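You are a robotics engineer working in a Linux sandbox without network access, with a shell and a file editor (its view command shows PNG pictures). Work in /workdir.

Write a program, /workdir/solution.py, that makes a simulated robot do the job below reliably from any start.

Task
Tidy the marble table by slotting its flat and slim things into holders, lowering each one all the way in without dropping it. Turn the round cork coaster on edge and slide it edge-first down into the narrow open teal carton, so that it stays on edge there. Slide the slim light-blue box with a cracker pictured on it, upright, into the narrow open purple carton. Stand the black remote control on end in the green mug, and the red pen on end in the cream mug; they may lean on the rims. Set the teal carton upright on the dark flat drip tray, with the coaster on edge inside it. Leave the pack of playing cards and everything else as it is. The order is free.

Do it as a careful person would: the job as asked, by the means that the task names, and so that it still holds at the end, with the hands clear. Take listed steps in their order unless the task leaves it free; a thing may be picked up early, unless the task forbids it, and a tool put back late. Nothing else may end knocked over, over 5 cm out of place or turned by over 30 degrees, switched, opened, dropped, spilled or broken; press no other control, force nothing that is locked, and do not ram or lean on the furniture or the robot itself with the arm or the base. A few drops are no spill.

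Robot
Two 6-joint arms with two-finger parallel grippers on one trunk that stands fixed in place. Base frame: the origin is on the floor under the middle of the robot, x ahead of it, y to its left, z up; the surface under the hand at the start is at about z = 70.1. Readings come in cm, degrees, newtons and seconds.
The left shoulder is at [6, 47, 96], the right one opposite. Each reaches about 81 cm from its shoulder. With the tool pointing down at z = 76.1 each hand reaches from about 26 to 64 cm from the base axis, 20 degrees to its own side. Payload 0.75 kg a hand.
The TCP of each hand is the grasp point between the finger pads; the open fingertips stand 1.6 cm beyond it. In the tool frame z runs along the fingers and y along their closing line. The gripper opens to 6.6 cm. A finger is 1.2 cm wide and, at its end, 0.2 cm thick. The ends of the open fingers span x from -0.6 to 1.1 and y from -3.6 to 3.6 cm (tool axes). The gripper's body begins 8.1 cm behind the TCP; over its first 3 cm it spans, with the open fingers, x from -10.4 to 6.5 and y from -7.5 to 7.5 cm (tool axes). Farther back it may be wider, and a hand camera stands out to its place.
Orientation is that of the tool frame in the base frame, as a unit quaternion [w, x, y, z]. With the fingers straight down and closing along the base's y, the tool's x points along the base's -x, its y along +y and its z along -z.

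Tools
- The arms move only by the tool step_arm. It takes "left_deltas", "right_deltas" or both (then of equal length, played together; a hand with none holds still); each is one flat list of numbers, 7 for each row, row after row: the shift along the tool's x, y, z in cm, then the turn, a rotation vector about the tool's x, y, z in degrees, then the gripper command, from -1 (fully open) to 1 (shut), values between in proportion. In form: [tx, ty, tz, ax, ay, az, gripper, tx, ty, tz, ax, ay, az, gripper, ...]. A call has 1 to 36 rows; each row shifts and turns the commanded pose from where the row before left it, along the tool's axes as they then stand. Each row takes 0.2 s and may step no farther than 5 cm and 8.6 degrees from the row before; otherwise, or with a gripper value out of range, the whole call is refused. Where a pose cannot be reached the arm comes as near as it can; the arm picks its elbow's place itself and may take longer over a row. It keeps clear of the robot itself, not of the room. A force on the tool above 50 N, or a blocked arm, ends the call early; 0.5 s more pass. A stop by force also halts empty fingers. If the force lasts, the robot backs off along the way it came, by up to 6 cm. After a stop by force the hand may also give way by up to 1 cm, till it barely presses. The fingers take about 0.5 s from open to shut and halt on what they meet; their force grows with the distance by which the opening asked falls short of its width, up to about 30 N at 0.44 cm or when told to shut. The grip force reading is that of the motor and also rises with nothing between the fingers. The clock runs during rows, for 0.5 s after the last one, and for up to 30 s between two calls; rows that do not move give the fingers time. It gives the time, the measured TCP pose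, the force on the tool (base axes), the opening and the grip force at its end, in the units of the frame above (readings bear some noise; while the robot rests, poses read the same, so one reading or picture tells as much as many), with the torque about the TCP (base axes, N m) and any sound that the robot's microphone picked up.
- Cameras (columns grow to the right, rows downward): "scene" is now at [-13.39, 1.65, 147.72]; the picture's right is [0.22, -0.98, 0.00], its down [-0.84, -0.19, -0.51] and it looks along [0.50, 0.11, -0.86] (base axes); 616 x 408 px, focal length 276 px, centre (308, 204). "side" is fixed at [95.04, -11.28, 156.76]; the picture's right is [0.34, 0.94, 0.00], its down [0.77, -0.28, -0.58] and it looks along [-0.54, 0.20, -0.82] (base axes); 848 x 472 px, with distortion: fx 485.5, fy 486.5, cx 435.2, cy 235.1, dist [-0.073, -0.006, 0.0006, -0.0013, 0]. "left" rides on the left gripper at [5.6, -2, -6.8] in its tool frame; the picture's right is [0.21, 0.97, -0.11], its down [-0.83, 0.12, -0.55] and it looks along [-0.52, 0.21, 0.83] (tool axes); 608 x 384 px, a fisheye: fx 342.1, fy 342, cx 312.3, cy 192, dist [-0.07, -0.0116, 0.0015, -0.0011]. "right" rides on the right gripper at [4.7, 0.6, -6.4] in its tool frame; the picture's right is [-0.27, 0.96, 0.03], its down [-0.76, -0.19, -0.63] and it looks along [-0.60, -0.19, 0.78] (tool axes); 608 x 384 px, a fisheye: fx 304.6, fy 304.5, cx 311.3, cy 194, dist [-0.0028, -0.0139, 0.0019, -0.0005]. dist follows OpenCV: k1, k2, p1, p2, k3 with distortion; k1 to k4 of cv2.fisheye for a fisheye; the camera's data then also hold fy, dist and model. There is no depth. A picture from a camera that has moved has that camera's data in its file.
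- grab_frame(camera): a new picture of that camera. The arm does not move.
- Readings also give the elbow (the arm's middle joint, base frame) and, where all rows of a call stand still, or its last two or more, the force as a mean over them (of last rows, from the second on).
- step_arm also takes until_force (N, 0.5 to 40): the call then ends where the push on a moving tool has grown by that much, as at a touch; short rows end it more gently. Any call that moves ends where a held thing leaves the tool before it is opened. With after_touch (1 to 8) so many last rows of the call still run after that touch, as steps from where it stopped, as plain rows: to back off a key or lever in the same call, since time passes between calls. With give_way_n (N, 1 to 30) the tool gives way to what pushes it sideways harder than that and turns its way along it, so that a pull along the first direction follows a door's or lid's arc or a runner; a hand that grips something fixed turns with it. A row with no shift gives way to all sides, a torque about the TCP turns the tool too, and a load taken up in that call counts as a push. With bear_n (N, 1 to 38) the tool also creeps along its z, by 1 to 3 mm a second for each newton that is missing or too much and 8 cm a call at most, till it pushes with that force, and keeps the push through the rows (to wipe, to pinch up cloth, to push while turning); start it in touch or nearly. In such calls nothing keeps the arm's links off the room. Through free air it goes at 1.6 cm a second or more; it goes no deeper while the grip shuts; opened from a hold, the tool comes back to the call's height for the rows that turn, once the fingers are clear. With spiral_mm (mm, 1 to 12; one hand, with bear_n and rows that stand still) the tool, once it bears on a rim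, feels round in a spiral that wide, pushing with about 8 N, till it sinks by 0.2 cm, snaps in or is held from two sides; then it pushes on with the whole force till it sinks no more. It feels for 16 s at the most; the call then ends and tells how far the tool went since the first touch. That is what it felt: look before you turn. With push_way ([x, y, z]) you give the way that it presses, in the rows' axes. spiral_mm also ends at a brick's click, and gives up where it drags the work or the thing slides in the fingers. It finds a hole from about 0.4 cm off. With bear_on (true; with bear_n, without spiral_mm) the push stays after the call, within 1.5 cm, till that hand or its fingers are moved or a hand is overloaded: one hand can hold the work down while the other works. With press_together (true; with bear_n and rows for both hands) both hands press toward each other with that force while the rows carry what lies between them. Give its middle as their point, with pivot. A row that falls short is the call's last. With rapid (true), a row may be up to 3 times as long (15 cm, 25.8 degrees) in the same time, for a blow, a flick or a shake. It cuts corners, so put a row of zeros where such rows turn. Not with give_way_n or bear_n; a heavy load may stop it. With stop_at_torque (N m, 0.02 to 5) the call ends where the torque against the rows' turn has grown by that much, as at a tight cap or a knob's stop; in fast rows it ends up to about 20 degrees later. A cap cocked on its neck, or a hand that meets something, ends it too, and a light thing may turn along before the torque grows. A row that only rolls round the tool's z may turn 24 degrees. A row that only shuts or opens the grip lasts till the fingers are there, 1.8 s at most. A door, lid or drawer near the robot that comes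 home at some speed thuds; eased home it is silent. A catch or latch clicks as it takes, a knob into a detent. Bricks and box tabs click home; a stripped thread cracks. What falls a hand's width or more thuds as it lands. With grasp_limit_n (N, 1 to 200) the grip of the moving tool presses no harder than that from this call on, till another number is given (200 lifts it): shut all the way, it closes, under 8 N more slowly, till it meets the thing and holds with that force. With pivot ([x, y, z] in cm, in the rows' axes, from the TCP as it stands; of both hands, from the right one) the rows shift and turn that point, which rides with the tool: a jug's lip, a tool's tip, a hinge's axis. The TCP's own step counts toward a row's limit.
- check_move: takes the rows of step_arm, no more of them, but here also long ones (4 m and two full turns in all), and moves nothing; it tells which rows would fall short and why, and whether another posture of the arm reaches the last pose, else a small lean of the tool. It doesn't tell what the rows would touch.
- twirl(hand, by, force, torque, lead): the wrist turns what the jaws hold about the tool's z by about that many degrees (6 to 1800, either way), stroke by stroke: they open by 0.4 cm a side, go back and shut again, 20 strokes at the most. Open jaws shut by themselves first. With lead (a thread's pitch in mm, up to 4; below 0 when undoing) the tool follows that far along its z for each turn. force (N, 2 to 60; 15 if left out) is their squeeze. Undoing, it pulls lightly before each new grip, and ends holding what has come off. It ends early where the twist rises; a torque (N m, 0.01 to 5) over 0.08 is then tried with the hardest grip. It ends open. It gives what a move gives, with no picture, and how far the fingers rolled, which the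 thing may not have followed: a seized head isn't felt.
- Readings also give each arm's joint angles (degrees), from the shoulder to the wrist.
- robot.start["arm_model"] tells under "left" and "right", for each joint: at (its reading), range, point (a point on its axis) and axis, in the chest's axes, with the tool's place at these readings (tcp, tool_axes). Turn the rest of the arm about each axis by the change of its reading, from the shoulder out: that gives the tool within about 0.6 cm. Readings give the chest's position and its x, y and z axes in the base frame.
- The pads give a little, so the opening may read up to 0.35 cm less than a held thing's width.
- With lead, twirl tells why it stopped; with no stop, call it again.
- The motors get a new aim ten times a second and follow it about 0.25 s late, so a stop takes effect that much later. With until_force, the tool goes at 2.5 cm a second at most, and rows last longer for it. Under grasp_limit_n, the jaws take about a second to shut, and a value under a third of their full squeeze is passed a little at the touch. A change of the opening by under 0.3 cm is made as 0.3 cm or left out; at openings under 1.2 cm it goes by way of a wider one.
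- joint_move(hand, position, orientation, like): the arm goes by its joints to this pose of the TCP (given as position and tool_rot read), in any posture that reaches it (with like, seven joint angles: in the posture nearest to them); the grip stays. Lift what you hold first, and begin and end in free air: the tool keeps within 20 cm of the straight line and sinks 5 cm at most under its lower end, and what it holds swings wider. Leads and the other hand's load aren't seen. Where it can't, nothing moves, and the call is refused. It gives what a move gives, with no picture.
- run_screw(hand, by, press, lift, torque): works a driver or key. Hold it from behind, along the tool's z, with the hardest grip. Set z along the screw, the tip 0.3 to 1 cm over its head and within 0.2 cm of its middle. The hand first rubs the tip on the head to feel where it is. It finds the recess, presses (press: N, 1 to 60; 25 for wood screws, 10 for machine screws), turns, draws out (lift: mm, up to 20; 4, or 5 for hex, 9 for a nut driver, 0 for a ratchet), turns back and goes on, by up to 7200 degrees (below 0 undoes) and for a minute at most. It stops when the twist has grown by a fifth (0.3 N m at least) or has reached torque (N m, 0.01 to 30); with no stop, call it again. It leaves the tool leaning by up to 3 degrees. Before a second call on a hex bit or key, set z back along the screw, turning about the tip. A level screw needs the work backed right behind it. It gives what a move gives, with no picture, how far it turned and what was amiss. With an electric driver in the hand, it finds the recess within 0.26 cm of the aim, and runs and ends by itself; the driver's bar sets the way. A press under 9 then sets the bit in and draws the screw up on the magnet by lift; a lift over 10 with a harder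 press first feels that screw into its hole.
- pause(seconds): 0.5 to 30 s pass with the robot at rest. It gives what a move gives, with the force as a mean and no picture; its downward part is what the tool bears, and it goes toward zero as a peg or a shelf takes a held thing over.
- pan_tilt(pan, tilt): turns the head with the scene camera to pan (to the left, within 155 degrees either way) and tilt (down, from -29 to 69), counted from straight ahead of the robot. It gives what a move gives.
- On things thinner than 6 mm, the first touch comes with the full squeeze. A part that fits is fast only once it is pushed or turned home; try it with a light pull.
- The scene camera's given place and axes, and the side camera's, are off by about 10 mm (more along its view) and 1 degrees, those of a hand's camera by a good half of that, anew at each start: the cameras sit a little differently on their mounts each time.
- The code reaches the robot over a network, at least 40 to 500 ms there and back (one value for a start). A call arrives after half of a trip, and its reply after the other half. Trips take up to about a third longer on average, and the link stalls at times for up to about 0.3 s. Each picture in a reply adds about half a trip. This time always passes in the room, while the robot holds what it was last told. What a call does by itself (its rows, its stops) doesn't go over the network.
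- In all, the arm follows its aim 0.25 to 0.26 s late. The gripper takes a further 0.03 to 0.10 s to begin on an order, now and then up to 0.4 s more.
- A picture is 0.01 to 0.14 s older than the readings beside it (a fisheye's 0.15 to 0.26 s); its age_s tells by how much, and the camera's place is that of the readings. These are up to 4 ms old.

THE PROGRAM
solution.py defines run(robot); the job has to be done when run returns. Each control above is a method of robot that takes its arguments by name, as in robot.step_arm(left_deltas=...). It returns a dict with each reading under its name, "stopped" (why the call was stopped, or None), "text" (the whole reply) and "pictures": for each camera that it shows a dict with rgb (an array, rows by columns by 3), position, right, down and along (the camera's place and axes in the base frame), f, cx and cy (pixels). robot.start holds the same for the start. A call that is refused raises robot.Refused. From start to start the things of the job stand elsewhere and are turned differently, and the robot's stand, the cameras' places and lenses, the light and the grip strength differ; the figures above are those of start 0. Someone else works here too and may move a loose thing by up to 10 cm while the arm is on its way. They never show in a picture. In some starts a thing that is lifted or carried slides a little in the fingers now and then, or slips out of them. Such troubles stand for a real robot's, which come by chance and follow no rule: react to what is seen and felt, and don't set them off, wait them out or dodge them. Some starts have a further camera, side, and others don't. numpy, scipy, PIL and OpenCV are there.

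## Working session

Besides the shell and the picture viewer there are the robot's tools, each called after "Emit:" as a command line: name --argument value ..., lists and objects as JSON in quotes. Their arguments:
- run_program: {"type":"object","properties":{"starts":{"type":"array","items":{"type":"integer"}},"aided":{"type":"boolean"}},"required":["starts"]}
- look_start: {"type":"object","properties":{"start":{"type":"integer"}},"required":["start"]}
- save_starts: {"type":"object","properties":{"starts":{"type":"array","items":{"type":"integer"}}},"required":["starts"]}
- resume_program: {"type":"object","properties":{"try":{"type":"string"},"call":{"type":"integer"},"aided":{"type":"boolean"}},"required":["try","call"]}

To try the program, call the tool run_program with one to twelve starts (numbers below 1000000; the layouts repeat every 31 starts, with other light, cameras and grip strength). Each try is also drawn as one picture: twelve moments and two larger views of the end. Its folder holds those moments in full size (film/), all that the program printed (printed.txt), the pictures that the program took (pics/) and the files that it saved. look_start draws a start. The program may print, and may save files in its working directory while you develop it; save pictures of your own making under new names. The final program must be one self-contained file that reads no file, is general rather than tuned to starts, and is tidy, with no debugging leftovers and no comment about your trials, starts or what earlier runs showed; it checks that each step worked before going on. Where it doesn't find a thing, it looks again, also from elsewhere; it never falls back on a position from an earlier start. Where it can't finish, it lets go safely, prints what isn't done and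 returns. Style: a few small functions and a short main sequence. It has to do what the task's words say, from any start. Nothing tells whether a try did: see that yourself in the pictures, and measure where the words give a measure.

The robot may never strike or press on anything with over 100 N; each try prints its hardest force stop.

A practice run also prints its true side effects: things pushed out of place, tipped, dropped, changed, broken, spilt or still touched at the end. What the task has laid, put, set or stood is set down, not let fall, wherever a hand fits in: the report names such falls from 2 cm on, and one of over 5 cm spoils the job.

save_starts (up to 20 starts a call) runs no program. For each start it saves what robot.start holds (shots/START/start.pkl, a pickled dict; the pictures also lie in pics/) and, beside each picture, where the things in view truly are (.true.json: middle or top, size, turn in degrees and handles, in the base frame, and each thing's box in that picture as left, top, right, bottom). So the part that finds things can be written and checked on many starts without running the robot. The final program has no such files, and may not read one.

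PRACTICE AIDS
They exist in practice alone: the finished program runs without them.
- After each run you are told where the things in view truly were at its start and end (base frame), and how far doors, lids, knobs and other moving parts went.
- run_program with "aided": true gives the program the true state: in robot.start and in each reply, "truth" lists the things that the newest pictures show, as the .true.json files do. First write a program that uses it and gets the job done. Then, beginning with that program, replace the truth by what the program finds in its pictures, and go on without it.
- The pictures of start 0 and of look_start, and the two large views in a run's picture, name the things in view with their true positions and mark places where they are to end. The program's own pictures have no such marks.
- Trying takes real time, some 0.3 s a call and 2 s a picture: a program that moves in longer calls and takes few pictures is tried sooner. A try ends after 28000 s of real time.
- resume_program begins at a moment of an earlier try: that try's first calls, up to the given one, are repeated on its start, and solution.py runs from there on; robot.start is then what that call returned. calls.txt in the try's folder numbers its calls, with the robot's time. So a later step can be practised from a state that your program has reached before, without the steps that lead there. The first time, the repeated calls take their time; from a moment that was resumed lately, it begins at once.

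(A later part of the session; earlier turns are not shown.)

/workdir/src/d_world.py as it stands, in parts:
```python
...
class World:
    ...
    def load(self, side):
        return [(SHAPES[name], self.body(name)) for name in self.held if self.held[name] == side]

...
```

View /workdir/out/a.png

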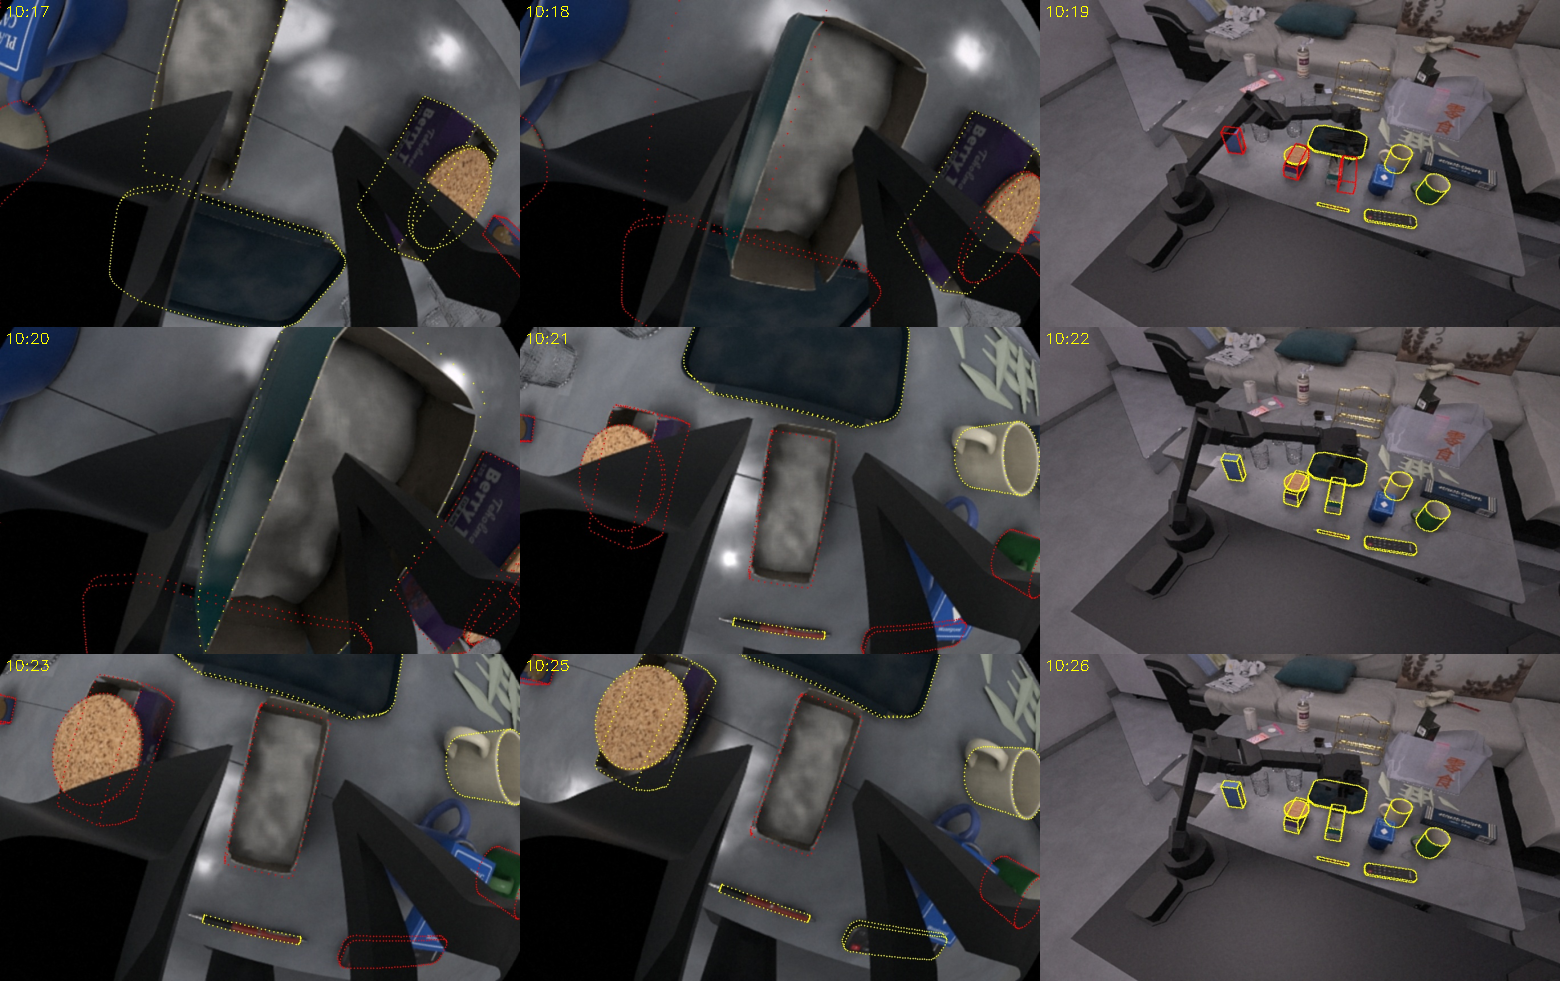

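```bash
cd /workdir && export OMP_NUM_THREADS=1 && cat > dev/g2.py <<'E'
# true moves of things that were not held
import glob,pickle,sys,numpy as np
TN={'remote control':'remote','peppermint tea box':'teal carton','berry tea box':'purple carton'}
for d in sorted(glob.glob('runs/'+sys.argv[1])):
    last={};held=set()
    for i,f in enumerate(sorted(glob.glob(d+'/l[0-9]*.pkl'))):
        cam,p,st,tr=pickle.load(open(f,'rb'));s=pickle.loads(st)
        for n in s['held']: last.pop(n,None)
        for t in tr or []:
            if 'centre' not in t or t['name'] in('embossed glass',): continue
            n=TN.get(t['name'],t['name'])
            if n=='mug':
                ms=[k for k in last if k.startswith('mug')];near=[k for k in ms if np.linalg.norm(last[k][:3]-t['centre'])<11]
                n=min(near,key=lambda k:np.linalg.norm(last[k][:3]-t['centre'])) if near else f'mug{len(ms)}'
            if n in s['held']: continue
            v=np.r_[t['centre'],t.get('yaw',0),t.get('tilt',0)]
            if n in last and np.linalg.norm((v-last[n])[:3])>0.8: print(d[5:],i,n,(v-last[n]).round(1))
            last[n]=v
E
python3 dev/g2.py '01[234]*'
```

```text
012_start1 9 folded paper [ 5.3 -4.3 -0.3  0.   0. ]
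012_start1 11 folded paper [  3.4 -14.9   0.1   0.    0. ]
012_start1 12 folded paper [-8.7 19.2  0.2  0.   0. ]
012_start1 19 folded paper [8.4 7.5 0.  0.  0. ]
012_start1 19 folded paper [-1.9 -9.8  0.2  0.   0. ]
012_start1 20 folded paper [ 1.9  9.8 -0.2  0.   0. ]
012_start1 20 folded paper [-8.4 -7.5  0.   0.   0. ]
012_start1 21 folded paper [8.4 7.5 0.  0.  0. ]
012_start1 21 folded paper [-8.4 -7.5  0.   0.   0. ]
012_start1 22 folded paper [8.4 7.5 0.  0.  0. ]
012_start1 22 folded paper [-8.4 -7.5  0.   0.   0. ]
012_start1 23 folded paper [8.4 7.5 0.  0.  0. ]
012_start1 23 folded paper [-8.4 -7.5  0.   0.   0. ]
012_start1 24 folded paper [8.4 7.5 0.  0.  0. ]
012_start1 24 folded paper [-8.4 -7.5  0.   0.   0. ]
012_start1 25 folded paper [8.4 7.5 0.  0.  0. ]
012_start1 25 folded paper [-8.4 -7.5  0.   0.   0. ]
012_start1 31 folded paper [8.4 7.5 0.  0.  0. ]
012_start1 31 folded paper [-8.4 -7.5  0.   0.   0. ]
012_start1 32 folded paper [8.4 7.5 0.  0.  0. ]
012_start1 32 folded paper [-8.4 -7.5  0.   0.   0. ]
012_start1 33 folded paper [8.4 7.5 0.  0.  0. ]
012_start1 33 folded paper [-8.4 -7.5  0.   0.   0. ]
012_start1 34 folded paper [8.4 7.5 0.  0.  0. ]
012_start1 34 folded paper [-8.4 -7.5  0.   0.   0. ]
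012_start1 35 folded paper [8.4 7.5 0.  0.  0. ]
012_start1 35 folded paper [-8.4 -7.5  0.   0.   0. ]
012_start1 36 folded paper [8.4 7.5 0.  0.  0. ]
012_start1 36 folded paper [-8.4 -7.5  0.   0.   0. ]
012_start1 37 folded paper [8.4 7.5 0.  0.  0. ]
012_start1 48 folded paper [-8.4 -7.5  0.   0.   0. ]
012_start1 56 folded paper [  8.7 -19.2  -0.2   0.    0. ]
012_start1 58 folded paper [-8.7 19.2  0.2  0.   0. ]
012_start1 64 folded paper [ 5.3 -4.3 -0.3  0.   0. ]
012_start1 64 folded paper [ 1.9 -3.5  0.8  0.   0. ]
012_start1 64 folded paper [-0.7  5.5 -0.3  0.   0. ]
012_start1 65 folded paper [-6.5  2.3 -0.2  0.   0. ]
012_start1 65 folded paper [ 5.3 -4.3 -0.3  0.   0. ]
012_start1 65 folded paper [ 1.9 -3.5  0.8  0.   0. ]
012_start1 65 folded paper [-0.7  5.5 -0.3  0.   0. ]
012_start1 66 folded paper [-6.5  2.3 -0.2  0.   0. ]
012_start1 66 folded paper [ 5.3 -4.3 -0.3  0.   0. ]
012_start1 66 folded paper [1.2 2.  0.5 0.  0. ]
012_start1 67 folded paper [-6.5  2.3 -0.2  0.   0. ]
012_start1 67 folded paper [ 5.3 -4.3 -0.3  0.   0. ]
012_start1 67 folded paper [ 1.9 -3.5  0.8  0.   0. ]
012_start1 67 folded paper [-0.7  5.5 -0.3  0.   0. ]
013_start0 16 folded paper [ 5.1 -4.5 -0.2  0.   0. ]
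013_start0 17 folded paper [-5.1  4.5  0.2  0.   0. ]
013_start0 21 folded paper [ 5.1 -4.5 -0.2  0.   0. ]
013_start0 22 folded paper [-5.1  4.5  0.2  0.   0. ]
013_start0 22 folded paper [ 5.1 -4.5 -0.2  0.   0. ]
013_start0 23 folded paper [-5.1  4.5  0.2  0.   0. ]
013_start0 24 folded paper [9.3 8.3 0.  0.  0. ]
013_start0 25 folded paper [-9.3 -8.3  0.   0.   0. ]
013_start0 26 folded paper [9.3 8.3 0.  0.  0. ]
013_start0 26 folded paper [-9.3 -8.3  0.   0.   0. ]
013_start0 27 folded paper [9.3 8.3 0.  0.  0. ]
013_start0 27 folded paper [-9.3 -8.3  0.   0.   0. ]
013_start0 34 folded paper [9.3 8.3 0.  0.  0. ]
013_start0 37 folded paper [-9.3 -8.3  0.   0.   0. ]
013_start0 38 folded paper [9.3 8.3 0.  0.  0. ]
013_start0 38 folded paper [-9.3 -8.3  0.   0.   0. ]
013_start0 39 folded paper [9.3 8.3 0.  0.  0. ]
013_start0 39 folded paper [-9.3 -8.3  0.   0.   0. ]
013_start0 40 folded paper [9.3 8.3 0.  0.  0. ]
013_start0 51 folded paper [-9.3 -8.3  0.   0.   0. ]
013_start0 53 folded paper [ 5.1 -4.5 -0.2  0.   0. ]
013_start0 54 folded paper [-5.1  4.5  0.2  0.   0. ]
013_start0 54 folded paper [ 5.1 -4.5 -0.2  0.   0. ]
013_start0 55 folded paper [-5.1  4.5  0.2  0.   0. ]
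013_start0 55 folded paper [ 5.1 -4.5 -0.2  0.   0. ]
013_start0 57 folded paper [-5.1  4.5  0.2  0.   0. ]
013_start0 73 folded paper [ 5.1 -4.5 -0.2  0.   0. ]
013_start0 73 folded paper [1.3 1.8 0.4 0.  0. ]
013_start0 74 folded paper [-6.4  2.7 -0.2  0.   0. ]
013_start0 74 folded paper [ 5.1 -4.5 -0.2  0.   0. ]
013_start0 74 folded paper [ 1.4 -3.7  0.7  0.   0. ]
013_start0 75 folded paper [-6.5  8.2 -0.5  0.   0. ]
013_start0 75 folded paper [ 5.1 -4.5 -0.2  0.   0. ]
013_start0 75 folded paper [ 1.4 -3.7  0.7  0.   0. ]
013_start0 76 folded paper [-6.5  8.2 -0.5  0.   0. ]
013_start0 76 folded paper [ 5.1 -4.5 -0.2  0.   0. ]
013_start0 76 folded paper [1.3 1.8 0.4 0.  0. ]
013_start0 76 folded paper [ 0.1 -5.5  0.3  0.   0. ]
013_start0 77 folded paper [-6.5  8.2 -0.5  0.   0. ]
013_start0 77 folded paper [ 5.1 -4.5 -0.2  0.   0. ]
013_start0 77 folded paper [1.3 1.8 0.4 0.  0. ]
013_start0 77 folded paper [ 0.1 -5.5  0.3  0.   0. ]
013_start0 78 folded paper [-6.5  8.2 -0.5  0.   0. ]
013_start0 78 folded paper [ 5.1 -4.5 -0.2  0.   0. ]
013_start0 78 folded paper [1.3 1.8 0.4 0.  0. ]
013_start0 78 folded paper [ 0.1 -5.5  0.3  0.   0. ]
013_start0 78 folded paper [ 2.2  2.3 -0.8  0.   0. ]
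013_start0 79 folded paper [-8.7  5.9  0.3  0.   0. ]
013_start0 79 folded paper [ 5.1 -4.5 -0.2  0.   0. ]
013_start0 79 folded paper [1.3 1.8 0.4 0.  0. ]
013_start0 79 folded paper [ 0.1 -5.5  0.3  0.   0. ]
013_start0 79 folded paper [ 2.2  2.3 -0.8  0.   0. ]
013_start0 80 folded paper [-8.7  5.9  0.3  0.   0. ]
013_start0 80 folded paper [ 5.1 -4.5 -0.2  0.   0. ]
013_start0 80 folded paper [1.3 1.8 0.4 0.  0. ]
013_start0 80 folded paper [ 2.9 11.  -0.2  0.   0. ]
013_start11 6 folded paper [10.   7.6  0.1  0.   0. ]
013_start11 6 folded paper [ -5.3 -12.4  -0.3   0.    0. ]
013_start11 7 folded paper [-4.7  4.8  0.2  0.   0. ]
013_start11 8 folded paper [  6.2 -20.1  -0.2   0.    0. ]
013_start11 8 folded paper [0.9 6.9 0.5 0.  0. ]
013_start11 8 folded paper [-1.   4.6  0.2  0.   0. ]
013_start11 8 folded paper [-1.4  3.8 -0.7  0.   0. ]
013_start11 9 folded paper [-4.7  4.8  0.2  0.   0. ]
013_start11 9 folded paper [ 4.7 -4.8 -0.2  0.   0. ]
013_start11 10 folded paper [-4.7  4.8  0.2  0.   0. ]
013_start11 10 folded paper [  6.2 -20.1  -0.2   0.    0. ]
013_start11 12 folded paper [-6.2 20.1  0.2  0.   0. ]
013_start11 15 folded paper [10.   7.6  0.1  0.   0. ]
013_start11 16 folded paper [-10.   -7.6  -0.1   0.    0. ]
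013_start11 16 folded paper [10.   7.6  0.1  0.   0. ]
013_start11 17 folded paper [-10.   -7.6  -0.1   0.    0. ]
013_start11 17 folded paper [10.   7.6  0.1  0.   0. ]
013_start11 18 folded paper [-10.   -7.6  -0.1   0.    0. ]
013_start11 19 folded paper [10.   7.6  0.1  0.   0. ]
013_start11 20 folded paper [-10.   -7.6  -0.1   0.    0. ]
013_start11 21 folded paper [10.   7.6  0.1  0.   0. ]
013_start11 21 folded paper [-10.   -7.6  -0.1   0.    0. ]
013_start11 22 folded paper [10.   7.6  0.1  0.   0. ]
013_start11 22 folded paper [-10.   -7.6  -0.1   0.    0. ]
013_start11 23 folded paper [10.   7.6  0.1  0.   0. ]
013_start11 29 folded paper [-10.   -7.6  -0.1   0.    0. ]
013_start11 30 folded paper [10.   7.6  0.1  0.   0. ]
013_start11 32 folded paper [-10.   -7.6  -0.1   0.    0. ]
013_start11 33 folded paper [10.   7.6  0.1  0.   0. ]
013_start11 33 folded paper [-10.   -7.6  -0.1   0.    0. ]
013_start11 34 folded paper [10.   7.6  0.1  0.   0. ]
013_start11 34 folded paper [-10.   -7.6  -0.1   0.    0. ]
013_start11 51 remote [4.3 0.  0.  0.  0. ]
013_start11 57 folded paper [  6.2 -20.1  -0.2   0.    0. ]
013_start11 57 folded paper [0.9 6.9 0.5 0.  0. ]
013_start11 58 folded paper [-7.1 13.2 -0.3  0.   0. ]
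013_start11 67 folded paper [10.   7.6  0.1  0.   0. ]
013_start11 67 folded paper [-10.   -7.6  -0.1   0.    0. ]
013_start11 67 folded paper [ 6.2 -3.1  0.2  0.   0. ]
013_start11 67 folded paper [-1.5 -1.7 -0.4  0.   0. ]
013_start11 68 folded paper [-4.7  4.8  0.2  0.   0. ]
013_start11 68 folded paper [ 4.7 -4.8 -0.2  0.   0. ]
013_start11 68 folded paper [1.5 1.7 0.4 0.  0. ]
013_start11 68 folded paper [ 3.8 10.7 -0.1  0.   0. ]
013_start11 69 folded paper [-10.   -7.6  -0.1   0.    0. ]
013_start11 69 folded paper [ 4.7 -4.8 -0.2  0.   0. ]
013_start11 69 folded paper [1.5 1.7 0.4 0.  0. ]
013_start11 69 folded paper [ 3.8 10.7 -0.1  0.   0. ]
013_start11 70 folded paper [-10.   -7.6  -0.1   0.    0. ]
013_start11 70 folded paper [ 4.7 -4.8 -0.2  0.   0. ]
013_start11 70 folded paper [1.5 1.7 0.4 0.  0. ]
013_start11 70 folded paper [ 3.8 10.7 -0.1  0.   0. ]
013_start11 71 folded paper [-10.   -7.6  -0.1   0.    0. ]
013_start11 71 folded paper [ 4.7 -4.8 -0.2  0.   0. ]
013_start11 71 folded paper [1.5 1.7 0.4 0.  0. ]
013_start11 71 folded paper [ 3.8 10.7 -0.1  0.   0. ]
013_start11 72 folded paper [-10.   -7.6  -0.1   0.    0. ]
013_start11 72 folded paper [ 4.7 -4.8 -0.2  0.   0. ]
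013_start11 72 folded paper [1.5 1.7 0.4 0.  0. ]
013_start11 72 folded paper [ 3.8 10.7 -0.1  0.   0. ]
013_start11 73 folded paper [-10.   -7.6  -0.1   0.    0. ]
013_start11 73 folded paper [ 6.2 -3.1  0.2  0.   0. ]
013_start2 8 folded paper [  8.  -19.5  -0.1   0.    0. ]
013_start2 10 folded paper [-8.  19.5  0.1  0.   0. ]
013_start2 19 folded paper [9.2 8.2 0.1 0.  0. ]
013_start2 19 folded paper [-9.2 -8.2 -0.1  0.   0. ]
013_start2 19 folded paper [ 5.9 -2.6  0.3  0.   0. ]
013_start2 20 folded paper [ 3.3 10.8 -0.2  0.   0. ]
013_start2 29 folded paper [-9.2 -8.2 -0.1  0.   0. ]
013_start2 30 folded paper [9.2 8.2 0.1 0.  0. ]
013_start2 34 folded paper [-9.2 -8.2 -0.1  0.   0. ]
013_start2 58 folded paper [  8.  -19.5  -0.1   0.    0. ]
013_start2 64 folded paper [-8.  19.5  0.1  0.   0. ]
013_start2 75 folded paper [ 5.9 -2.6  0.3  0.   0. ]
013_start2 75 folded paper [-0.8 -2.  -0.5  0.   0. ]
013_start2 76 folded paper [-5.1  4.6  0.2  0.   0. ]
013_start2 76 folded paper [ 5.1 -4.6 -0.2  0.   0. ]
013_start2 76 folded paper [0.8 2.  0.5 0.  0. ]
013_start2 77 folded paper [-5.9  2.6 -0.3  0.   0. ]
013_start2 77 folded paper [ 5.1 -4.6 -0.2  0.   0. ]
013_start2 77 folded paper [0.8 2.  0.5 0.  0. ]
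013_start2 78 folded paper [-5.9  2.6 -0.3  0.   0. ]
013_start2 78 folded paper [ 5.1 -4.6 -0.2  0.   0. ]
013_start2 78 folded paper [0.8 2.  0.5 0.  0. ]
013_start2 79 folded paper [-5.9  2.6 -0.3  0.   0. ]
013_start2 79 folded paper [ 5.1 -4.6 -0.2  0.   0. ]
013_start2 79 folded paper [0.8 2.  0.5 0.  0. ]
013_start2 80 folded paper [-5.9  2.6 -0.3  0.   0. ]
013_start2 80 folded paper [ 5.1 -4.6 -0.2  0.   0. ]
013_start2 80 folded paper [0.8 2.  0.5 0.  0. ]
013_start2 80 folded paper [-0.2 -5.6  0.3  0.   0. ]
013_start2 81 folded paper [-5.7  8.2 -0.6  0.   0. ]
013_start2 81 folded paper [ 5.9 -2.6  0.3  0.   0. ]
013_start2 81 folded paper [ 3.3 10.8 -0.2  0.   0. ]
013_start3 9 folded paper [ 4.6 -5.  -0.2  0.   0. ]
013_start3 10 folded paper [  0.9 -15.4   0.    0.    0. ]
013_start3 10 folded paper [1.1 6.9 0.5 0.  0. ]
013_start3 11 folded paper [-6.6 13.5 -0.3  0.   0. ]
013_start3 19 folded paper [10.4  7.1  0.   0.   0. ]
013_start3 23 folded paper [-10.4  -7.1   0.    0.    0. ]
013_start3 30 folded paper [10.4  7.1  0.   0.   0. ]
013_start3 45 folded paper [-10.4  -7.1   0.    0.    0. ]
013_start3 50 folded paper [ 4.6 -5.  -0.2  0.   0. ]
013_start3 51 folded paper [-4.6  5.   0.2  0.   0. ]
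013_start3 51 folded paper [  5.5 -20.4  -0.2   0.    0. ]
013_start3 52 folded paper [-5.5 20.4  0.2  0.   0. ]
013_start3 52 folded paper [  5.5 -20.4  -0.2   0.    0. ]
013_start3 53 folded paper [-5.5 20.4  0.2  0.   0. ]
013_start3 55 folded paper [  5.5 -20.4  -0.2   0.    0. ]
013_start3 56 folded paper [-5.5 20.4  0.2  0.   0. ]
013_start3 61 folded paper [ 5.8 -8.8  0.5  0.   0. ]
013_start3 61 folded paper [ -0.3 -11.6  -0.7   0.    0. ]
013_start3 61 folded paper [1.1 6.9 0.5 0.  0. ]
013_start3 62 folded paper [-6.6 13.5 -0.3  0.   0. ]
013_start3 62 folded paper [ 4.6 -5.  -0.2  0.   0. ]
013_start3 63 folded paper [-4.6  5.   0.2  0.   0. ]
013_start3 63 folded paper [ 4.6 -5.  -0.2  0.   0. ]
013_start3 64 folded paper [-4.6  5.   0.2  0.   0. ]
013_start3 64 folded paper [ 4.6 -5.  -0.2  0.   0. ]
013_start3 65 folded paper [-4.6  5.   0.2  0.   0. ]
013_start3 65 folded paper [ 4.6 -5.  -0.2  0.   0. ]
013_start3 66 folded paper [-4.6  5.   0.2  0.   0. ]
013_start3 67 folded paper [ 5.8 -8.8  0.5  0.   0. ]
013_start3 67 folded paper [-1.2  3.8 -0.7  0.   0. ]
013_start4 3 folded paper [9.6 8.  0.1 0.  0. ]
013_start4 4 folded paper [-9.6 -8.  -0.1  0.   0. ]
013_start4 4 folded paper [9.6 8.  0.1 0.  0. ]
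013_start4 6 folded paper [-9.6 -8.  -0.1  0.   0. ]
013_start4 6 folded paper [ 4.9 -4.7 -0.2  0.   0. ]
013_start4 7 folded paper [-4.9  4.7  0.2  0.   0. ]
013_start4 20 folded paper [9.6 8.  0.1 0.  0. ]
013_start4 20 folded paper [-9.6 -8.  -0.1  0.   0. ]
013_start4 21 folded paper [9.6 8.  0.1 0.  0. ]
013_start4 21 folded paper [-9.6 -8.  -0.1  0.   0. ]
013_start4 22 folded paper [9.6 8.  0.1 0.  0. ]
013_start4 22 folded paper [-9.6 -8.  -0.1  0.   0. ]
013_start4 23 folded paper [9.6 8.  0.1 0.  0. ]
013_start4 23 folded paper [-9.6 -8.  -0.1  0.   0. ]
013_start4 24 folded paper [9.6 8.  0.1 0.  0. ]
013_start4 24 folded paper [-9.6 -8.  -0.1  0.   0. ]
013_start4 25 folded paper [9.6 8.  0.1 0.  0. ]
013_start4 25 folded paper [-9.6 -8.  -0.1  0.   0. ]
013_start4 25 folded paper [ 6.3 -2.9  0.2  0.   0. ]
013_start4 31 folded paper [ 3.3 10.9 -0.1  0.   0. ]
013_start4 31 folded paper [-9.6 -8.  -0.1  0.   0. ]
013_start4 32 folded paper [9.6 8.  0.1 0.  0. ]
013_start4 32 folded paper [-9.6 -8.  -0.1  0.   0. ]
013_start4 33 folded paper [9.6 8.  0.1 0.  0. ]
013_start4 33 folded paper [-9.6 -8.  -0.1  0.   0. ]
013_start4 34 folded paper [9.6 8.  0.1 0.  0. ]
013_start4 34 folded paper [-9.6 -8.  -0.1  0.   0. ]
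013_start4 35 folded paper [9.6 8.  0.1 0.  0. ]
013_start4 41 folded paper [-9.6 -8.  -0.1  0.   0. ]
013_start4 49 folded paper [ 4.9 -4.7 -0.2  0.   0. ]
013_start4 50 folded paper [-4.9  4.7  0.2  0.   0. ]
013_start4 50 folded paper [ 4.9 -4.7 -0.2  0.   0. ]
013_start4 51 folded paper [-4.9  4.7  0.2  0.   0. ]
013_start4 53 folded paper [  7.  -19.9  -0.2   0.    0. ]
013_start4 53 folded paper [-7.  19.9  0.2  0.   0. ]
013_start4 54 folded paper [  7.  -19.9  -0.2   0.    0. ]
013_start4 54 folded paper [-7.  19.9  0.2  0.   0. ]
013_start4 55 folded paper [  7.  -19.9  -0.2   0.    0. ]
013_start4 55 folded paper [-7.  19.9  0.2  0.   0. ]
013_start4 56 folded paper [  7.  -19.9  -0.2   0.    0. ]
013_start4 56 folded paper [-7.  19.9  0.2  0.   0. ]
013_start4 57 folded paper [  7.  -19.9  -0.2   0.    0. ]
013_start4 57 folded paper [-7.  19.9  0.2  0.   0. ]
013_start4 58 folded paper [  7.  -19.9  -0.2   0.    0. ]
013_start4 58 folded paper [-7.  19.9  0.2  0.   0. ]
013_start4 59 folded paper [  7.  -19.9  -0.2   0.    0. ]
013_start4 65 folded paper [-7.  19.9  0.2  0.   0. ]
013_start4 65 folded paper [9.6 8.  0.1 0.  0. ]
013_start4 65 folded paper [ -3.3 -10.9   0.1   0.    0. ]
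013_start4 65 folded paper [-1.4 -1.8 -0.4  0.   0. ]
013_start4 66 folded paper [-4.9  4.7  0.2  0.   0. ]
013_start4 66 folded paper [ 4.9 -4.7 -0.2  0.   0. ]
< truncated lines 280-674 >
...4_start6 51 folded paper [  4.1 -20.7  -0.2   0.    0. ]
014_start6 52 folded paper [-4.1 20.7  0.2  0.   0. ]
014_start6 52 folded paper [  4.1 -20.7  -0.2   0.    0. ]
014_start6 53 folded paper [-4.1 20.7  0.2  0.   0. ]
014_start6 53 folded paper [  4.1 -20.7  -0.2   0.    0. ]
014_start6 53 folded paper [ 0.1 15.3  0.   0.   0. ]
014_start6 54 folded paper [-4.2  5.4  0.2  0.   0. ]
014_start6 54 folded paper [  4.1 -20.7  -0.2   0.    0. ]
014_start6 55 folded paper [-4.1 20.7  0.2  0.   0. ]
014_start6 60 folded paper [ 4.2 -5.4 -0.2  0.   0. ]
014_start6 60 folded paper [ 1.  -3.8  0.7  0.   0. ]
014_start6 61 folded paper [-5.2  9.2 -0.5  0.   0. ]
014_start6 61 folded paper [  4.1 -20.7  -0.2   0.    0. ]
014_start6 61 folded paper [ 0.1 15.3  0.   0.   0. ]
014_start6 62 folded paper [-4.2  5.4  0.2  0.   0. ]
014_start6 62 folded paper [  4.1 -20.7  -0.2   0.    0. ]
014_start6 62 folded paper [ 0.1 15.3  0.   0.   0. ]
014_start6 63 folded paper [-4.2  5.4  0.2  0.   0. ]
014_start6 63 folded paper [  4.1 -20.7  -0.2   0.    0. ]
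014_start6 63 folded paper [ 0.1 15.3  0.   0.   0. ]
014_start6 64 folded paper [-4.2  5.4  0.2  0.   0. ]
014_start6 64 folded paper [  4.1 -20.7  -0.2   0.    0. ]
014_start6 64 folded paper [ 0.1 15.3  0.   0.   0. ]
014_start6 65 folded paper [-4.2  5.4  0.2  0.   0. ]
014_start6 65 folded paper [  4.1 -20.7  -0.2   0.    0. ]
014_start6 66 folded paper [-4.1 20.7  0.2  0.   0. ]
014_start6 66 folded paper [  4.1 -20.7  -0.2   0.    0. ]
014_start6 67 folded paper [-4.1 20.7  0.2  0.   0. ]
014_start6 67 folded paper [ 5.2 -9.2  0.5  0.   0. ]
014_start6 68 folded paper [-5.2  9.2 -0.5  0.   0. ]
014_start6 68 folded paper [  4.1 -20.7  -0.2   0.    0. ]
014_start6 68 folded paper [ 0.1 15.3  0.   0.   0. ]
014_start6 69 folded paper [-4.2  5.4  0.2  0.   0. ]
014_start6 69 folded paper [  4.1 -20.7  -0.2   0.    0. ]
014_start6 69 folded paper [ 0.1 15.3  0.   0.   0. ]
014_start6 70 folded paper [-4.2  5.4  0.2  0.   0. ]
014_start6 70 folded paper [  4.1 -20.7  -0.2   0.    0. ]
014_start6 70 folded paper [ 0.1 15.3  0.   0.   0. ]
014_start6 71 folded paper [-4.2  5.4  0.2  0.   0. ]
014_start6 71 folded paper [  4.1 -20.7  -0.2   0.    0. ]
014_start6 71 folded paper [ 0.1 15.3  0.   0.   0. ]
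014_start6 72 folded paper [-4.2  5.4  0.2  0.   0. ]
014_start6 72 folded paper [  4.1 -20.7  -0.2   0.    0. ]
014_start6 73 folded paper [-4.1 20.7  0.2  0.   0. ]
014_start6 73 folded paper [  4.1 -20.7  -0.2   0.    0. ]
014_start6 74 folded paper [-4.1 20.7  0.2  0.   0. ]
014_start6 74 folded paper [ 4.2 -5.4 -0.2  0.   0. ]
014_start6 74 folded paper [ 1.  -3.8  0.7  0.   0. ]
014_start6 75 folded paper [-5.2  9.2 -0.5  0.   0. ]
014_start6 75 folded paper [  4.1 -20.7  -0.2   0.    0. ]
014_start6 75 folded paper [ 0.1 15.3  0.   0.   0. ]
014_start6 76 folded paper [-4.2  5.4  0.2  0.   0. ]
014_start6 76 folded paper [  4.1 -20.7  -0.2   0.    0. ]
014_start6 76 folded paper [ 0.1 15.3  0.   0.   0. ]
014_start6 77 folded paper [-4.2  5.4  0.2  0.   0. ]
014_start6 77 folded paper [  4.1 -20.7  -0.2   0.    0. ]
014_start6 77 folded paper [ 0.1 15.3  0.   0.   0. ]
014_start6 78 folded paper [-4.2  5.4  0.2  0.   0. ]
014_start6 78 folded paper [  4.1 -20.7  -0.2   0.    0. ]
014_start6 78 folded paper [ 0.1 15.3  0.   0.   0. ]
014_start6 79 mug1 [ 0.4 -0.7  0.   0.   0. ]
014_start6 79 folded paper [-4.2  5.4  0.2  0.   0. ]
014_start6 79 folded paper [  4.1 -20.7  -0.2   0.    0. ]
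014_start6 80 folded paper [-4.1 20.7  0.2  0.   0. ]
014_start6 80 folded paper [  4.1 -20.7  -0.2   0.    0. ]
014_start6 81 remote [-0.2  0.8  0.   2.   0. ]
014_start6 81 mug1 [-0.2  0.8  0.   2.   0. ]
014_start6 81 folded paper [-4.1 20.7  0.2  0.   0. ]
014_start6 81 folded paper [ 4.2 -5.4 -0.2  0.   0. ]
014_start6 82 folded paper [-4.2  5.4  0.2  0.   0. ]
014_start6 82 folded paper [ 4.2 -5.4 -0.2  0.   0. ]
014_start6 83 folded paper [-4.2  5.4  0.2  0.   0. ]
014_start6 83 folded paper [ 4.2 -5.4 -0.2  0.   0. ]
014_start6 84 folded paper [-4.2  5.4  0.2  0.   0. ]
014_start6 84 folded paper [ 4.2 -5.4 -0.2  0.   0. ]
014_start6 85 folded paper [-4.2  5.4  0.2  0.   0. ]
014_start6 85 folded paper [ 4.2 -5.4 -0.2  0.   0. ]
014_start6 86 folded paper [-4.2  5.4  0.2  0.   0. ]
014_start6 86 folded paper [  4.1 -20.7  -0.2   0.    0. ]
014_start6 87 folded paper [-4.1 20.7  0.2  0.   0. ]
014_start6 87 folded paper [  4.1 -20.7  -0.2   0.    0. ]
014_start6 88 folded paper [-4.1 20.7  0.2  0.   0. ]
014_start6 88 folded paper [  4.1 -20.7  -0.2   0.    0. ]
014_start6 89 folded paper [-4.1 20.7  0.2  0.   0. ]
014_start6 89 folded paper [  4.1 -20.7  -0.2   0.    0. ]
014_start6 90 remote [ 0.4 -1.1  0.  -2.   0. ]
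014_start6 90 mug1 [ 0.4 -1.1  0.   0.   0. ]
014_start6 90 folded paper [-4.1 20.7  0.2  0.   0. ]
014_start6 90 folded paper [  4.1 -20.7  -0.2   0.    0. ]
014_start6 91 folded paper [-4.1 20.7  0.2  0.   0. ]
014_start6 91 folded paper [  4.1 -20.7  -0.2   0.    0. ]
014_start6 93 folded paper [-4.1 20.7  0.2  0.   0. ]
014_start6 93 folded paper [  4.1 -20.7  -0.2   0.    0. ]
014_start6 94 folded paper [-4.1 20.7  0.2  0.   0. ]
014_start6 94 folded paper [  4.1 -20.7  -0.2   0.    0. ]
014_start6 95 folded paper [-4.1 20.7  0.2  0.   0. ]
014_start6 95 folded paper [  4.1 -20.7  -0.2   0.    0. ]
014_start6 96 folded paper [-4.1 20.7  0.2  0.   0. ]
014_start6 96 folded paper [  4.1 -20.7  -0.2   0.    0. ]
014_start6 97 remote [ 0.3 -1.   0.  -1.   0. ]
014_start6 97 mug1 [ 0.2 -0.9  0.  -2.   0. ]
014_start6 97 folded paper [-4.1 20.7  0.2  0.   0. ]
014_start6 97 folded paper [  4.1 -20.7  -0.2   0.    0. ]
014_start6 98 folded paper [-4.1 20.7  0.2  0.   0. ]
014_start6 98 folded paper [  4.1 -20.7  -0.2   0.    0. ]
014_start6 99 remote [-0.3  0.8  0.   0.   0. ]
014_start6 99 mug1 [-0.2  0.8  0.   1.   0. ]
014_start6 99 folded paper [-4.1 20.7  0.2  0.   0. ]
014_start6 99 folded paper [ 4.2 -5.4 -0.2  0.   0. ]
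014_start6 100 folded paper [-4.2  5.4  0.2  0.   0. ]
014_start6 102 folded paper [  4.1 -20.7  -0.2   0.    0. ]
014_start6 103 folded paper [-4.1 20.7  0.2  0.   0. ]
014_start6 103 folded paper [  4.1 -20.7  -0.2   0.    0. ]
014_start6 104 folded paper [-4.1 20.7  0.2  0.   0. ]
014_start6 104 folded paper [  4.1 -20.7  -0.2   0.    0. ]
014_start6 105 folded paper [-4.1 20.7  0.2  0.   0. ]
014_start6 105 folded paper [  4.1 -20.7  -0.2   0.    0. ]
014_start6 106 folded paper [-4.1 20.7  0.2  0.   0. ]
014_start6 106 folded paper [ 4.2 -5.4 -0.2  0.   0. ]
014_start6 107 folded paper [-4.2  5.4  0.2  0.   0. ]
014_start6 107 folded paper [  4.1 -20.7  -0.2   0.    0. ]
014_start6 108 folded paper [-4.1 20.7  0.2  0.   0. ]
014_start6 108 folded paper [  4.1 -20.7  -0.2   0.    0. ]
014_start6 109 folded paper [-4.1 20.7  0.2  0.   0. ]
014_start6 109 folded paper [  4.1 -20.7  -0.2   0.    0. ]
014_start6 110 folded paper [-4.1 20.7  0.2  0.   0. ]
014_start6 110 folded paper [  4.1 -20.7  -0.2   0.    0. ]
014_start6 111 remote [ 0.4 -1.2  0.  -1.   0. ]
014_start6 111 mug1 [ 0.4 -1.2  0.  -1.   0. ]
014_start6 111 folded paper [-4.1 20.7  0.2  0.   0. ]
014_start6 111 folded paper [  4.1 -20.7  -0.2   0.    0. ]
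014_start6 112 folded paper [-4.1 20.7  0.2  0.   0. ]
014_start6 112 folded paper [  4.1 -20.7  -0.2   0.    0. ]
014_start7 9 folded paper [  6.6 -20.   -0.2   0.    0. ]
014_start7 9 folded paper [0.7 7.  0.5 0.  0. ]
014_start7 9 folded paper [-1.   4.6  0.2  0.   0. ]
014_start7 10 folded paper [-6.3  8.4 -0.5  0.   0. ]
014_start7 10 folded paper [ 4.8 -4.7 -0.2  0.   0. ]
014_start7 14 folded paper [-4.8  4.7  0.2  0.   0. ]
014_start7 16 folded paper [9.9 7.8 0.  0.  0. ]
014_start7 17 folded paper [-9.9 -7.8  0.   0.   0. ]
014_start7 17 folded paper [9.9 7.8 0.  0.  0. ]
014_start7 18 folded paper [-9.9 -7.8  0.   0.   0. ]
014_start7 18 folded paper [9.9 7.8 0.  0.  0. ]
014_start7 19 folded paper [-9.9 -7.8  0.   0.   0. ]
014_start7 21 folded paper [9.9 7.8 0.  0.  0. ]
014_start7 22 folded paper [-9.9 -7.8  0.   0.   0. ]
014_start7 23 folded paper [9.9 7.8 0.  0.  0. ]
014_start7 23 folded paper [-9.9 -7.8  0.   0.   0. ]
014_start7 31 folded paper [9.9 7.8 0.  0.  0. ]
014_start7 45 folded paper [-9.9 -7.8  0.   0.   0. ]
014_start7 46 folded paper [ 4.8 -4.7 -0.2  0.   0. ]
014_start7 47 folded paper [-4.8  4.7  0.2  0.   0. ]
014_start7 47 folded paper [ 4.8 -4.7 -0.2  0.   0. ]
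014_start7 48 folded paper [-4.8  4.7  0.2  0.   0. ]
014_start7 48 folded paper [ 4.8 -4.7 -0.2  0.   0. ]
014_start7 49 folded paper [-4.8  4.7  0.2  0.   0. ]
014_start7 49 folded paper [ 4.8 -4.7 -0.2  0.   0. ]
014_start7 50 folded paper [-4.8  4.7  0.2  0.   0. ]
014_start7 55 folded paper [ 4.8 -4.7 -0.2  0.   0. ]
014_start7 55 folded paper [ 1.5 -3.7  0.7  0.   0. ]
014_start7 56 folded paper [-6.3  8.4 -0.5  0.   0. ]
014_start7 56 folded paper [ 4.8 -4.7 -0.2  0.   0. ]
014_start7 57 folded paper [-4.8  4.7  0.2  0.   0. ]
014_start7 58 folded paper [ 4.8 -4.7 -0.2  0.   0. ]
014_start7 59 folded paper [-4.8  4.7  0.2  0.   0. ]
014_start7 59 folded paper [ 4.8 -4.7 -0.2  0.   0. ]
014_start7 59 folded paper [ 1.5 -3.7  0.7  0.   0. ]
014_start7 60 folded paper [-6.3  8.4 -0.5  0.   0. ]
014_start7 62 folded paper [ 4.8 -4.7 -0.2  0.   0. ]
014_start7 63 folded paper [-4.8  4.7  0.2  0.   0. ]
014_start7 63 folded paper [ 4.8 -4.7 -0.2  0.   0. ]
014_start7 64 folded paper [-4.8  4.7  0.2  0.   0. ]
014_start7 64 folded paper [ 4.8 -4.7 -0.2  0.   0. ]
014_start7 65 folded paper [-4.8  4.7  0.2  0.   0. ]
014_start7 65 folded paper [ 4.8 -4.7 -0.2  0.   0. ]
014_start7 66 folded paper [-4.8  4.7  0.2  0.   0. ]
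014_start7 66 folded paper [ 4.8 -4.7 -0.2  0.   0. ]
014_start7 67 folded paper [-4.8  4.7  0.2  0.   0. ]
014_start7 67 folded paper [ 4.8 -4.7 -0.2  0.   0. ]
014_start7 68 folded paper [-4.8  4.7  0.2  0.   0. ]
014_start7 68 folded paper [ 4.8 -4.7 -0.2  0.   0. ]
014_start7 69 mug1 [  2.   -4.4   0.  -16.    0. ]
014_start7 69 folded paper [-4.8  4.7  0.2  0.   0. ]
014_start7 69 folded paper [ 4.8 -4.7 -0.2  0.   0. ]
014_start7 70 folded paper [-4.8  4.7  0.2  0.   0. ]
014_start7 70 folded paper [ 4.8 -4.7 -0.2  0.   0. ]
014_start7 74 folded paper [-4.8  4.7  0.2  0.   0. ]
014_start7 74 folded paper [  6.6 -20.   -0.2   0.    0. ]
014_start7 75 folded paper [-6.6 20.   0.2  0.   0. ]
014_start7 75 folded paper [  6.6 -20.   -0.2   0.    0. ]
014_start7 76 folded paper [-6.6 20.   0.2  0.   0. ]
014_start7 76 folded paper [  6.6 -20.   -0.2   0.    0. ]
014_start7 77 folded paper [-6.6 20.   0.2  0.   0. ]
014_start7 77 folded paper [  6.6 -20.   -0.2   0.    0. ]
014_start7 78 folded paper [-6.6 20.   0.2  0.   0. ]
014_start7 78 folded paper [  6.6 -20.   -0.2   0.    0. ]
014_start7 79 folded paper [-6.6 20.   0.2  0.   0. ]
014_start7 79 folded paper [  6.6 -20.   -0.2   0.    0. ]
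014_start7 80 folded paper [-6.6 20.   0.2  0.   0. ]
014_start7 88 folded paper [ 4.8 -4.7 -0.2  0.   0. ]
014_start7 88 folded paper [1.4 1.8 0.4 0.  0. ]
014_start7 89 folded paper [-6.2  2.9 -0.2  0.   0. ]
014_start7 89 folded paper [ 4.8 -4.7 -0.2  0.   0. ]
014_start7 89 folded paper [1.4 1.8 0.4 0.  0. ]
014_start7 90 folded paper [-6.2  2.9 -0.2  0.   0. ]
014_start7 90 folded paper [ 4.8 -4.7 -0.2  0.   0. ]
014_start7 90 folded paper [1.4 1.8 0.4 0.  0. ]
014_start7 91 folded paper [-6.2  2.9 -0.2  0.   0. ]
014_start7 91 folded paper [ 4.8 -4.7 -0.2  0.   0. ]
014_start7 91 folded paper [1.4 1.8 0.4 0.  0. ]
014_start7 92 folded paper [-6.2  2.9 -0.2  0.   0. ]
014_start7 92 folded paper [ 4.8 -4.7 -0.2  0.   0. ]
014_start7 92 folded paper [1.4 1.8 0.4 0.  0. ]
014_start7 92 folded paper [ 0.1 -5.5  0.3  0.   0. ]
014_start8 19 folded paper [9.3 8.5 0.  0.  0. ]
014_start8 47 folded paper [-9.3 -8.5  0.   0.   0. ]
014_start8 54 mug1 [ 1.3  0.6  0.  -2.   0. ]
014_start8 56 mug1 [-1.  -0.4  0.   3.   0. ]
014_start8 59 mug1 [ 1.   0.4  0.  -1.   0. ]
014_start8 61 mug1 [-1.1 -0.4  0.   2.   0. ]
014_start8 64 mug1 [ 0.9  0.5  0.  -1.   0. ]
014_start8 66 mug1 [-0.8 -0.3  0.   1.   0. ]
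014_start8 66 folded paper [  8.4 -19.3  -0.2   0.    0. ]
014_start8 66 folded paper [0.1 7.  0.5 0.  0. ]
014_start8 67 folded paper [-8.5 12.3 -0.3  0.   0. ]
014_start8 71 mug1 [0.8 0.4 0.  1.  0. ]
014_start8 92 mug1 [0.7 0.5 0.  0.  0. ]
014_start8 99 folded paper [ 5.2 -4.3 -0.2  0.   0. ]
014_start8 100 folded paper [-5.2  4.3  0.2  0.   0. ]
014_start8 100 folded paper [ 5.2 -4.3 -0.2  0.   0. ]
014_start8 100 folded paper [1.2 1.9 0.4 0.  0. ]
014_start8 101 folded paper [-6.4  2.4 -0.2  0.   0. ]
014_start8 101 folded paper [ 5.2 -4.3 -0.2  0.   0. ]
014_start8 101 folded paper [1.2 1.9 0.4 0.  0. ]
014_start8 102 folded paper [-6.4  2.4 -0.2  0.   0. ]
014_start8 102 folded paper [ 5.2 -4.3 -0.2  0.   0. ]
014_start8 102 folded paper [1.2 1.9 0.4 0.  0. ]
014_start8 103 folded paper [-6.4  2.4 -0.2  0.   0. ]
014_start8 103 folded paper [ 5.2 -4.3 -0.2  0.   0. ]
014_start8 103 folded paper [1.2 1.9 0.4 0.  0. ]
014_start8 104 folded paper [-6.4  2.4 -0.2  0.   0. ]
014_start8 104 folded paper [ 5.2 -4.3 -0.2  0.   0. ]
014_start8 104 folded paper [1.2 1.9 0.4 0.  0. ]
014_start8 105 folded paper [-6.4  2.4 -0.2  0.   0. ]
014_start8 105 folded paper [ 5.2 -4.3 -0.2  0.   0. ]
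014_start8 105 folded paper [1.2 1.9 0.4 0.  0. ]
014_start8 106 folded paper [-6.4  2.4 -0.2  0.   0. ]
014_start8 106 folded paper [ 6.4 -2.4  0.2  0.   0. ]
014_start8 106 folded paper [-1.2 -1.9 -0.4  0.   0. ]
014_start9 9 folded paper [ 4.8 -4.8 -0.3  0.   0. ]
014_start9 10 folded paper [-4.8  4.8  0.3  0.   0. ]
014_start9 10 folded paper [  6.6 -20.   -0.2   0.    0. ]
014_start9 12 folded paper [-6.6 20.   0.2  0.   0. ]
014_start9 55 remote [-1.4 -5.4  0.   0.   0. ]
014_start9 69 folded paper [  6.6 -20.   -0.2   0.    0. ]
014_start9 69 folded paper [0.7 7.  0.4 0.  0. ]
014_start9 69 folded paper [-1.   4.6  0.3  0.   0. ]
014_start9 70 folded paper [-6.3  8.4 -0.5  0.   0. ]
014_start9 74 folded paper [ 4.8 -4.8 -0.3  0.   0. ]
014_start9 75 folded paper [  1.8 -15.2   0.1   0.    0. ]
014_start9 81 folded paper [-0.3 11.6  0.7  0.   0. ]
014_start9 81 folded paper [-6.3  8.4 -0.5  0.   0. ]
014_start9 81 folded paper [ 4.8 -4.8 -0.3  0.   0. ]
014_start9 81 folded paper [ 2.5 -8.2  0.5  0.   0. ]
014_start9 82 folded paper [-7.3 13.  -0.2  0.   0. ]
014_start9 82 folded paper [ 4.8 -4.8 -0.3  0.   0. ]
014_start9 82 folded paper [1.4 1.8 0.5 0.  0. ]
014_start9 83 folded paper [-6.2  3.  -0.2  0.   0. ]
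014_start9 83 folded paper [ 4.8 -4.8 -0.3  0.   0. ]
014_start9 83 folded paper [1.4 1.8 0.5 0.  0. ]
014_start9 84 folded paper [-6.2  3.  -0.2  0.   0. ]
014_start9 84 folded paper [ 4.8 -4.8 -0.3  0.   0. ]
014_start9 84 folded paper [1.4 1.8 0.5 0.  0. ]
014_start9 85 folded paper [-6.2  3.  -0.2  0.   0. ]
014_start9 85 folded paper [ 4.8 -4.8 -0.3  0.   0. ]
014_start9 85 folded paper [1.4 1.8 0.5 0.  0. ]
```

```bash
cd /workdir && export OMP_NUM_THREADS=1 && sed -i "s/t\['name'\] in('embossed glass',)/t['name'] not in('mug','pen','coaster','cracker box','drip tray','pack of cards',*TN)/; s/>0.8: print/>2: print/" dev/g2.py && python3 dev/g2.py '01[234]*' | head -20
```

```text
013_start11 51 remote [4.3 0.  0.  0.  0. ]
014_start10 18 teal carton [ 1.2  5.3  0.  -2.   0. ]
014_start7 69 mug1 [  2.   -4.4   0.  -16.    0. ]
014_start9 55 remote [-1.4 -5.4  0.   0.   0. ]
```

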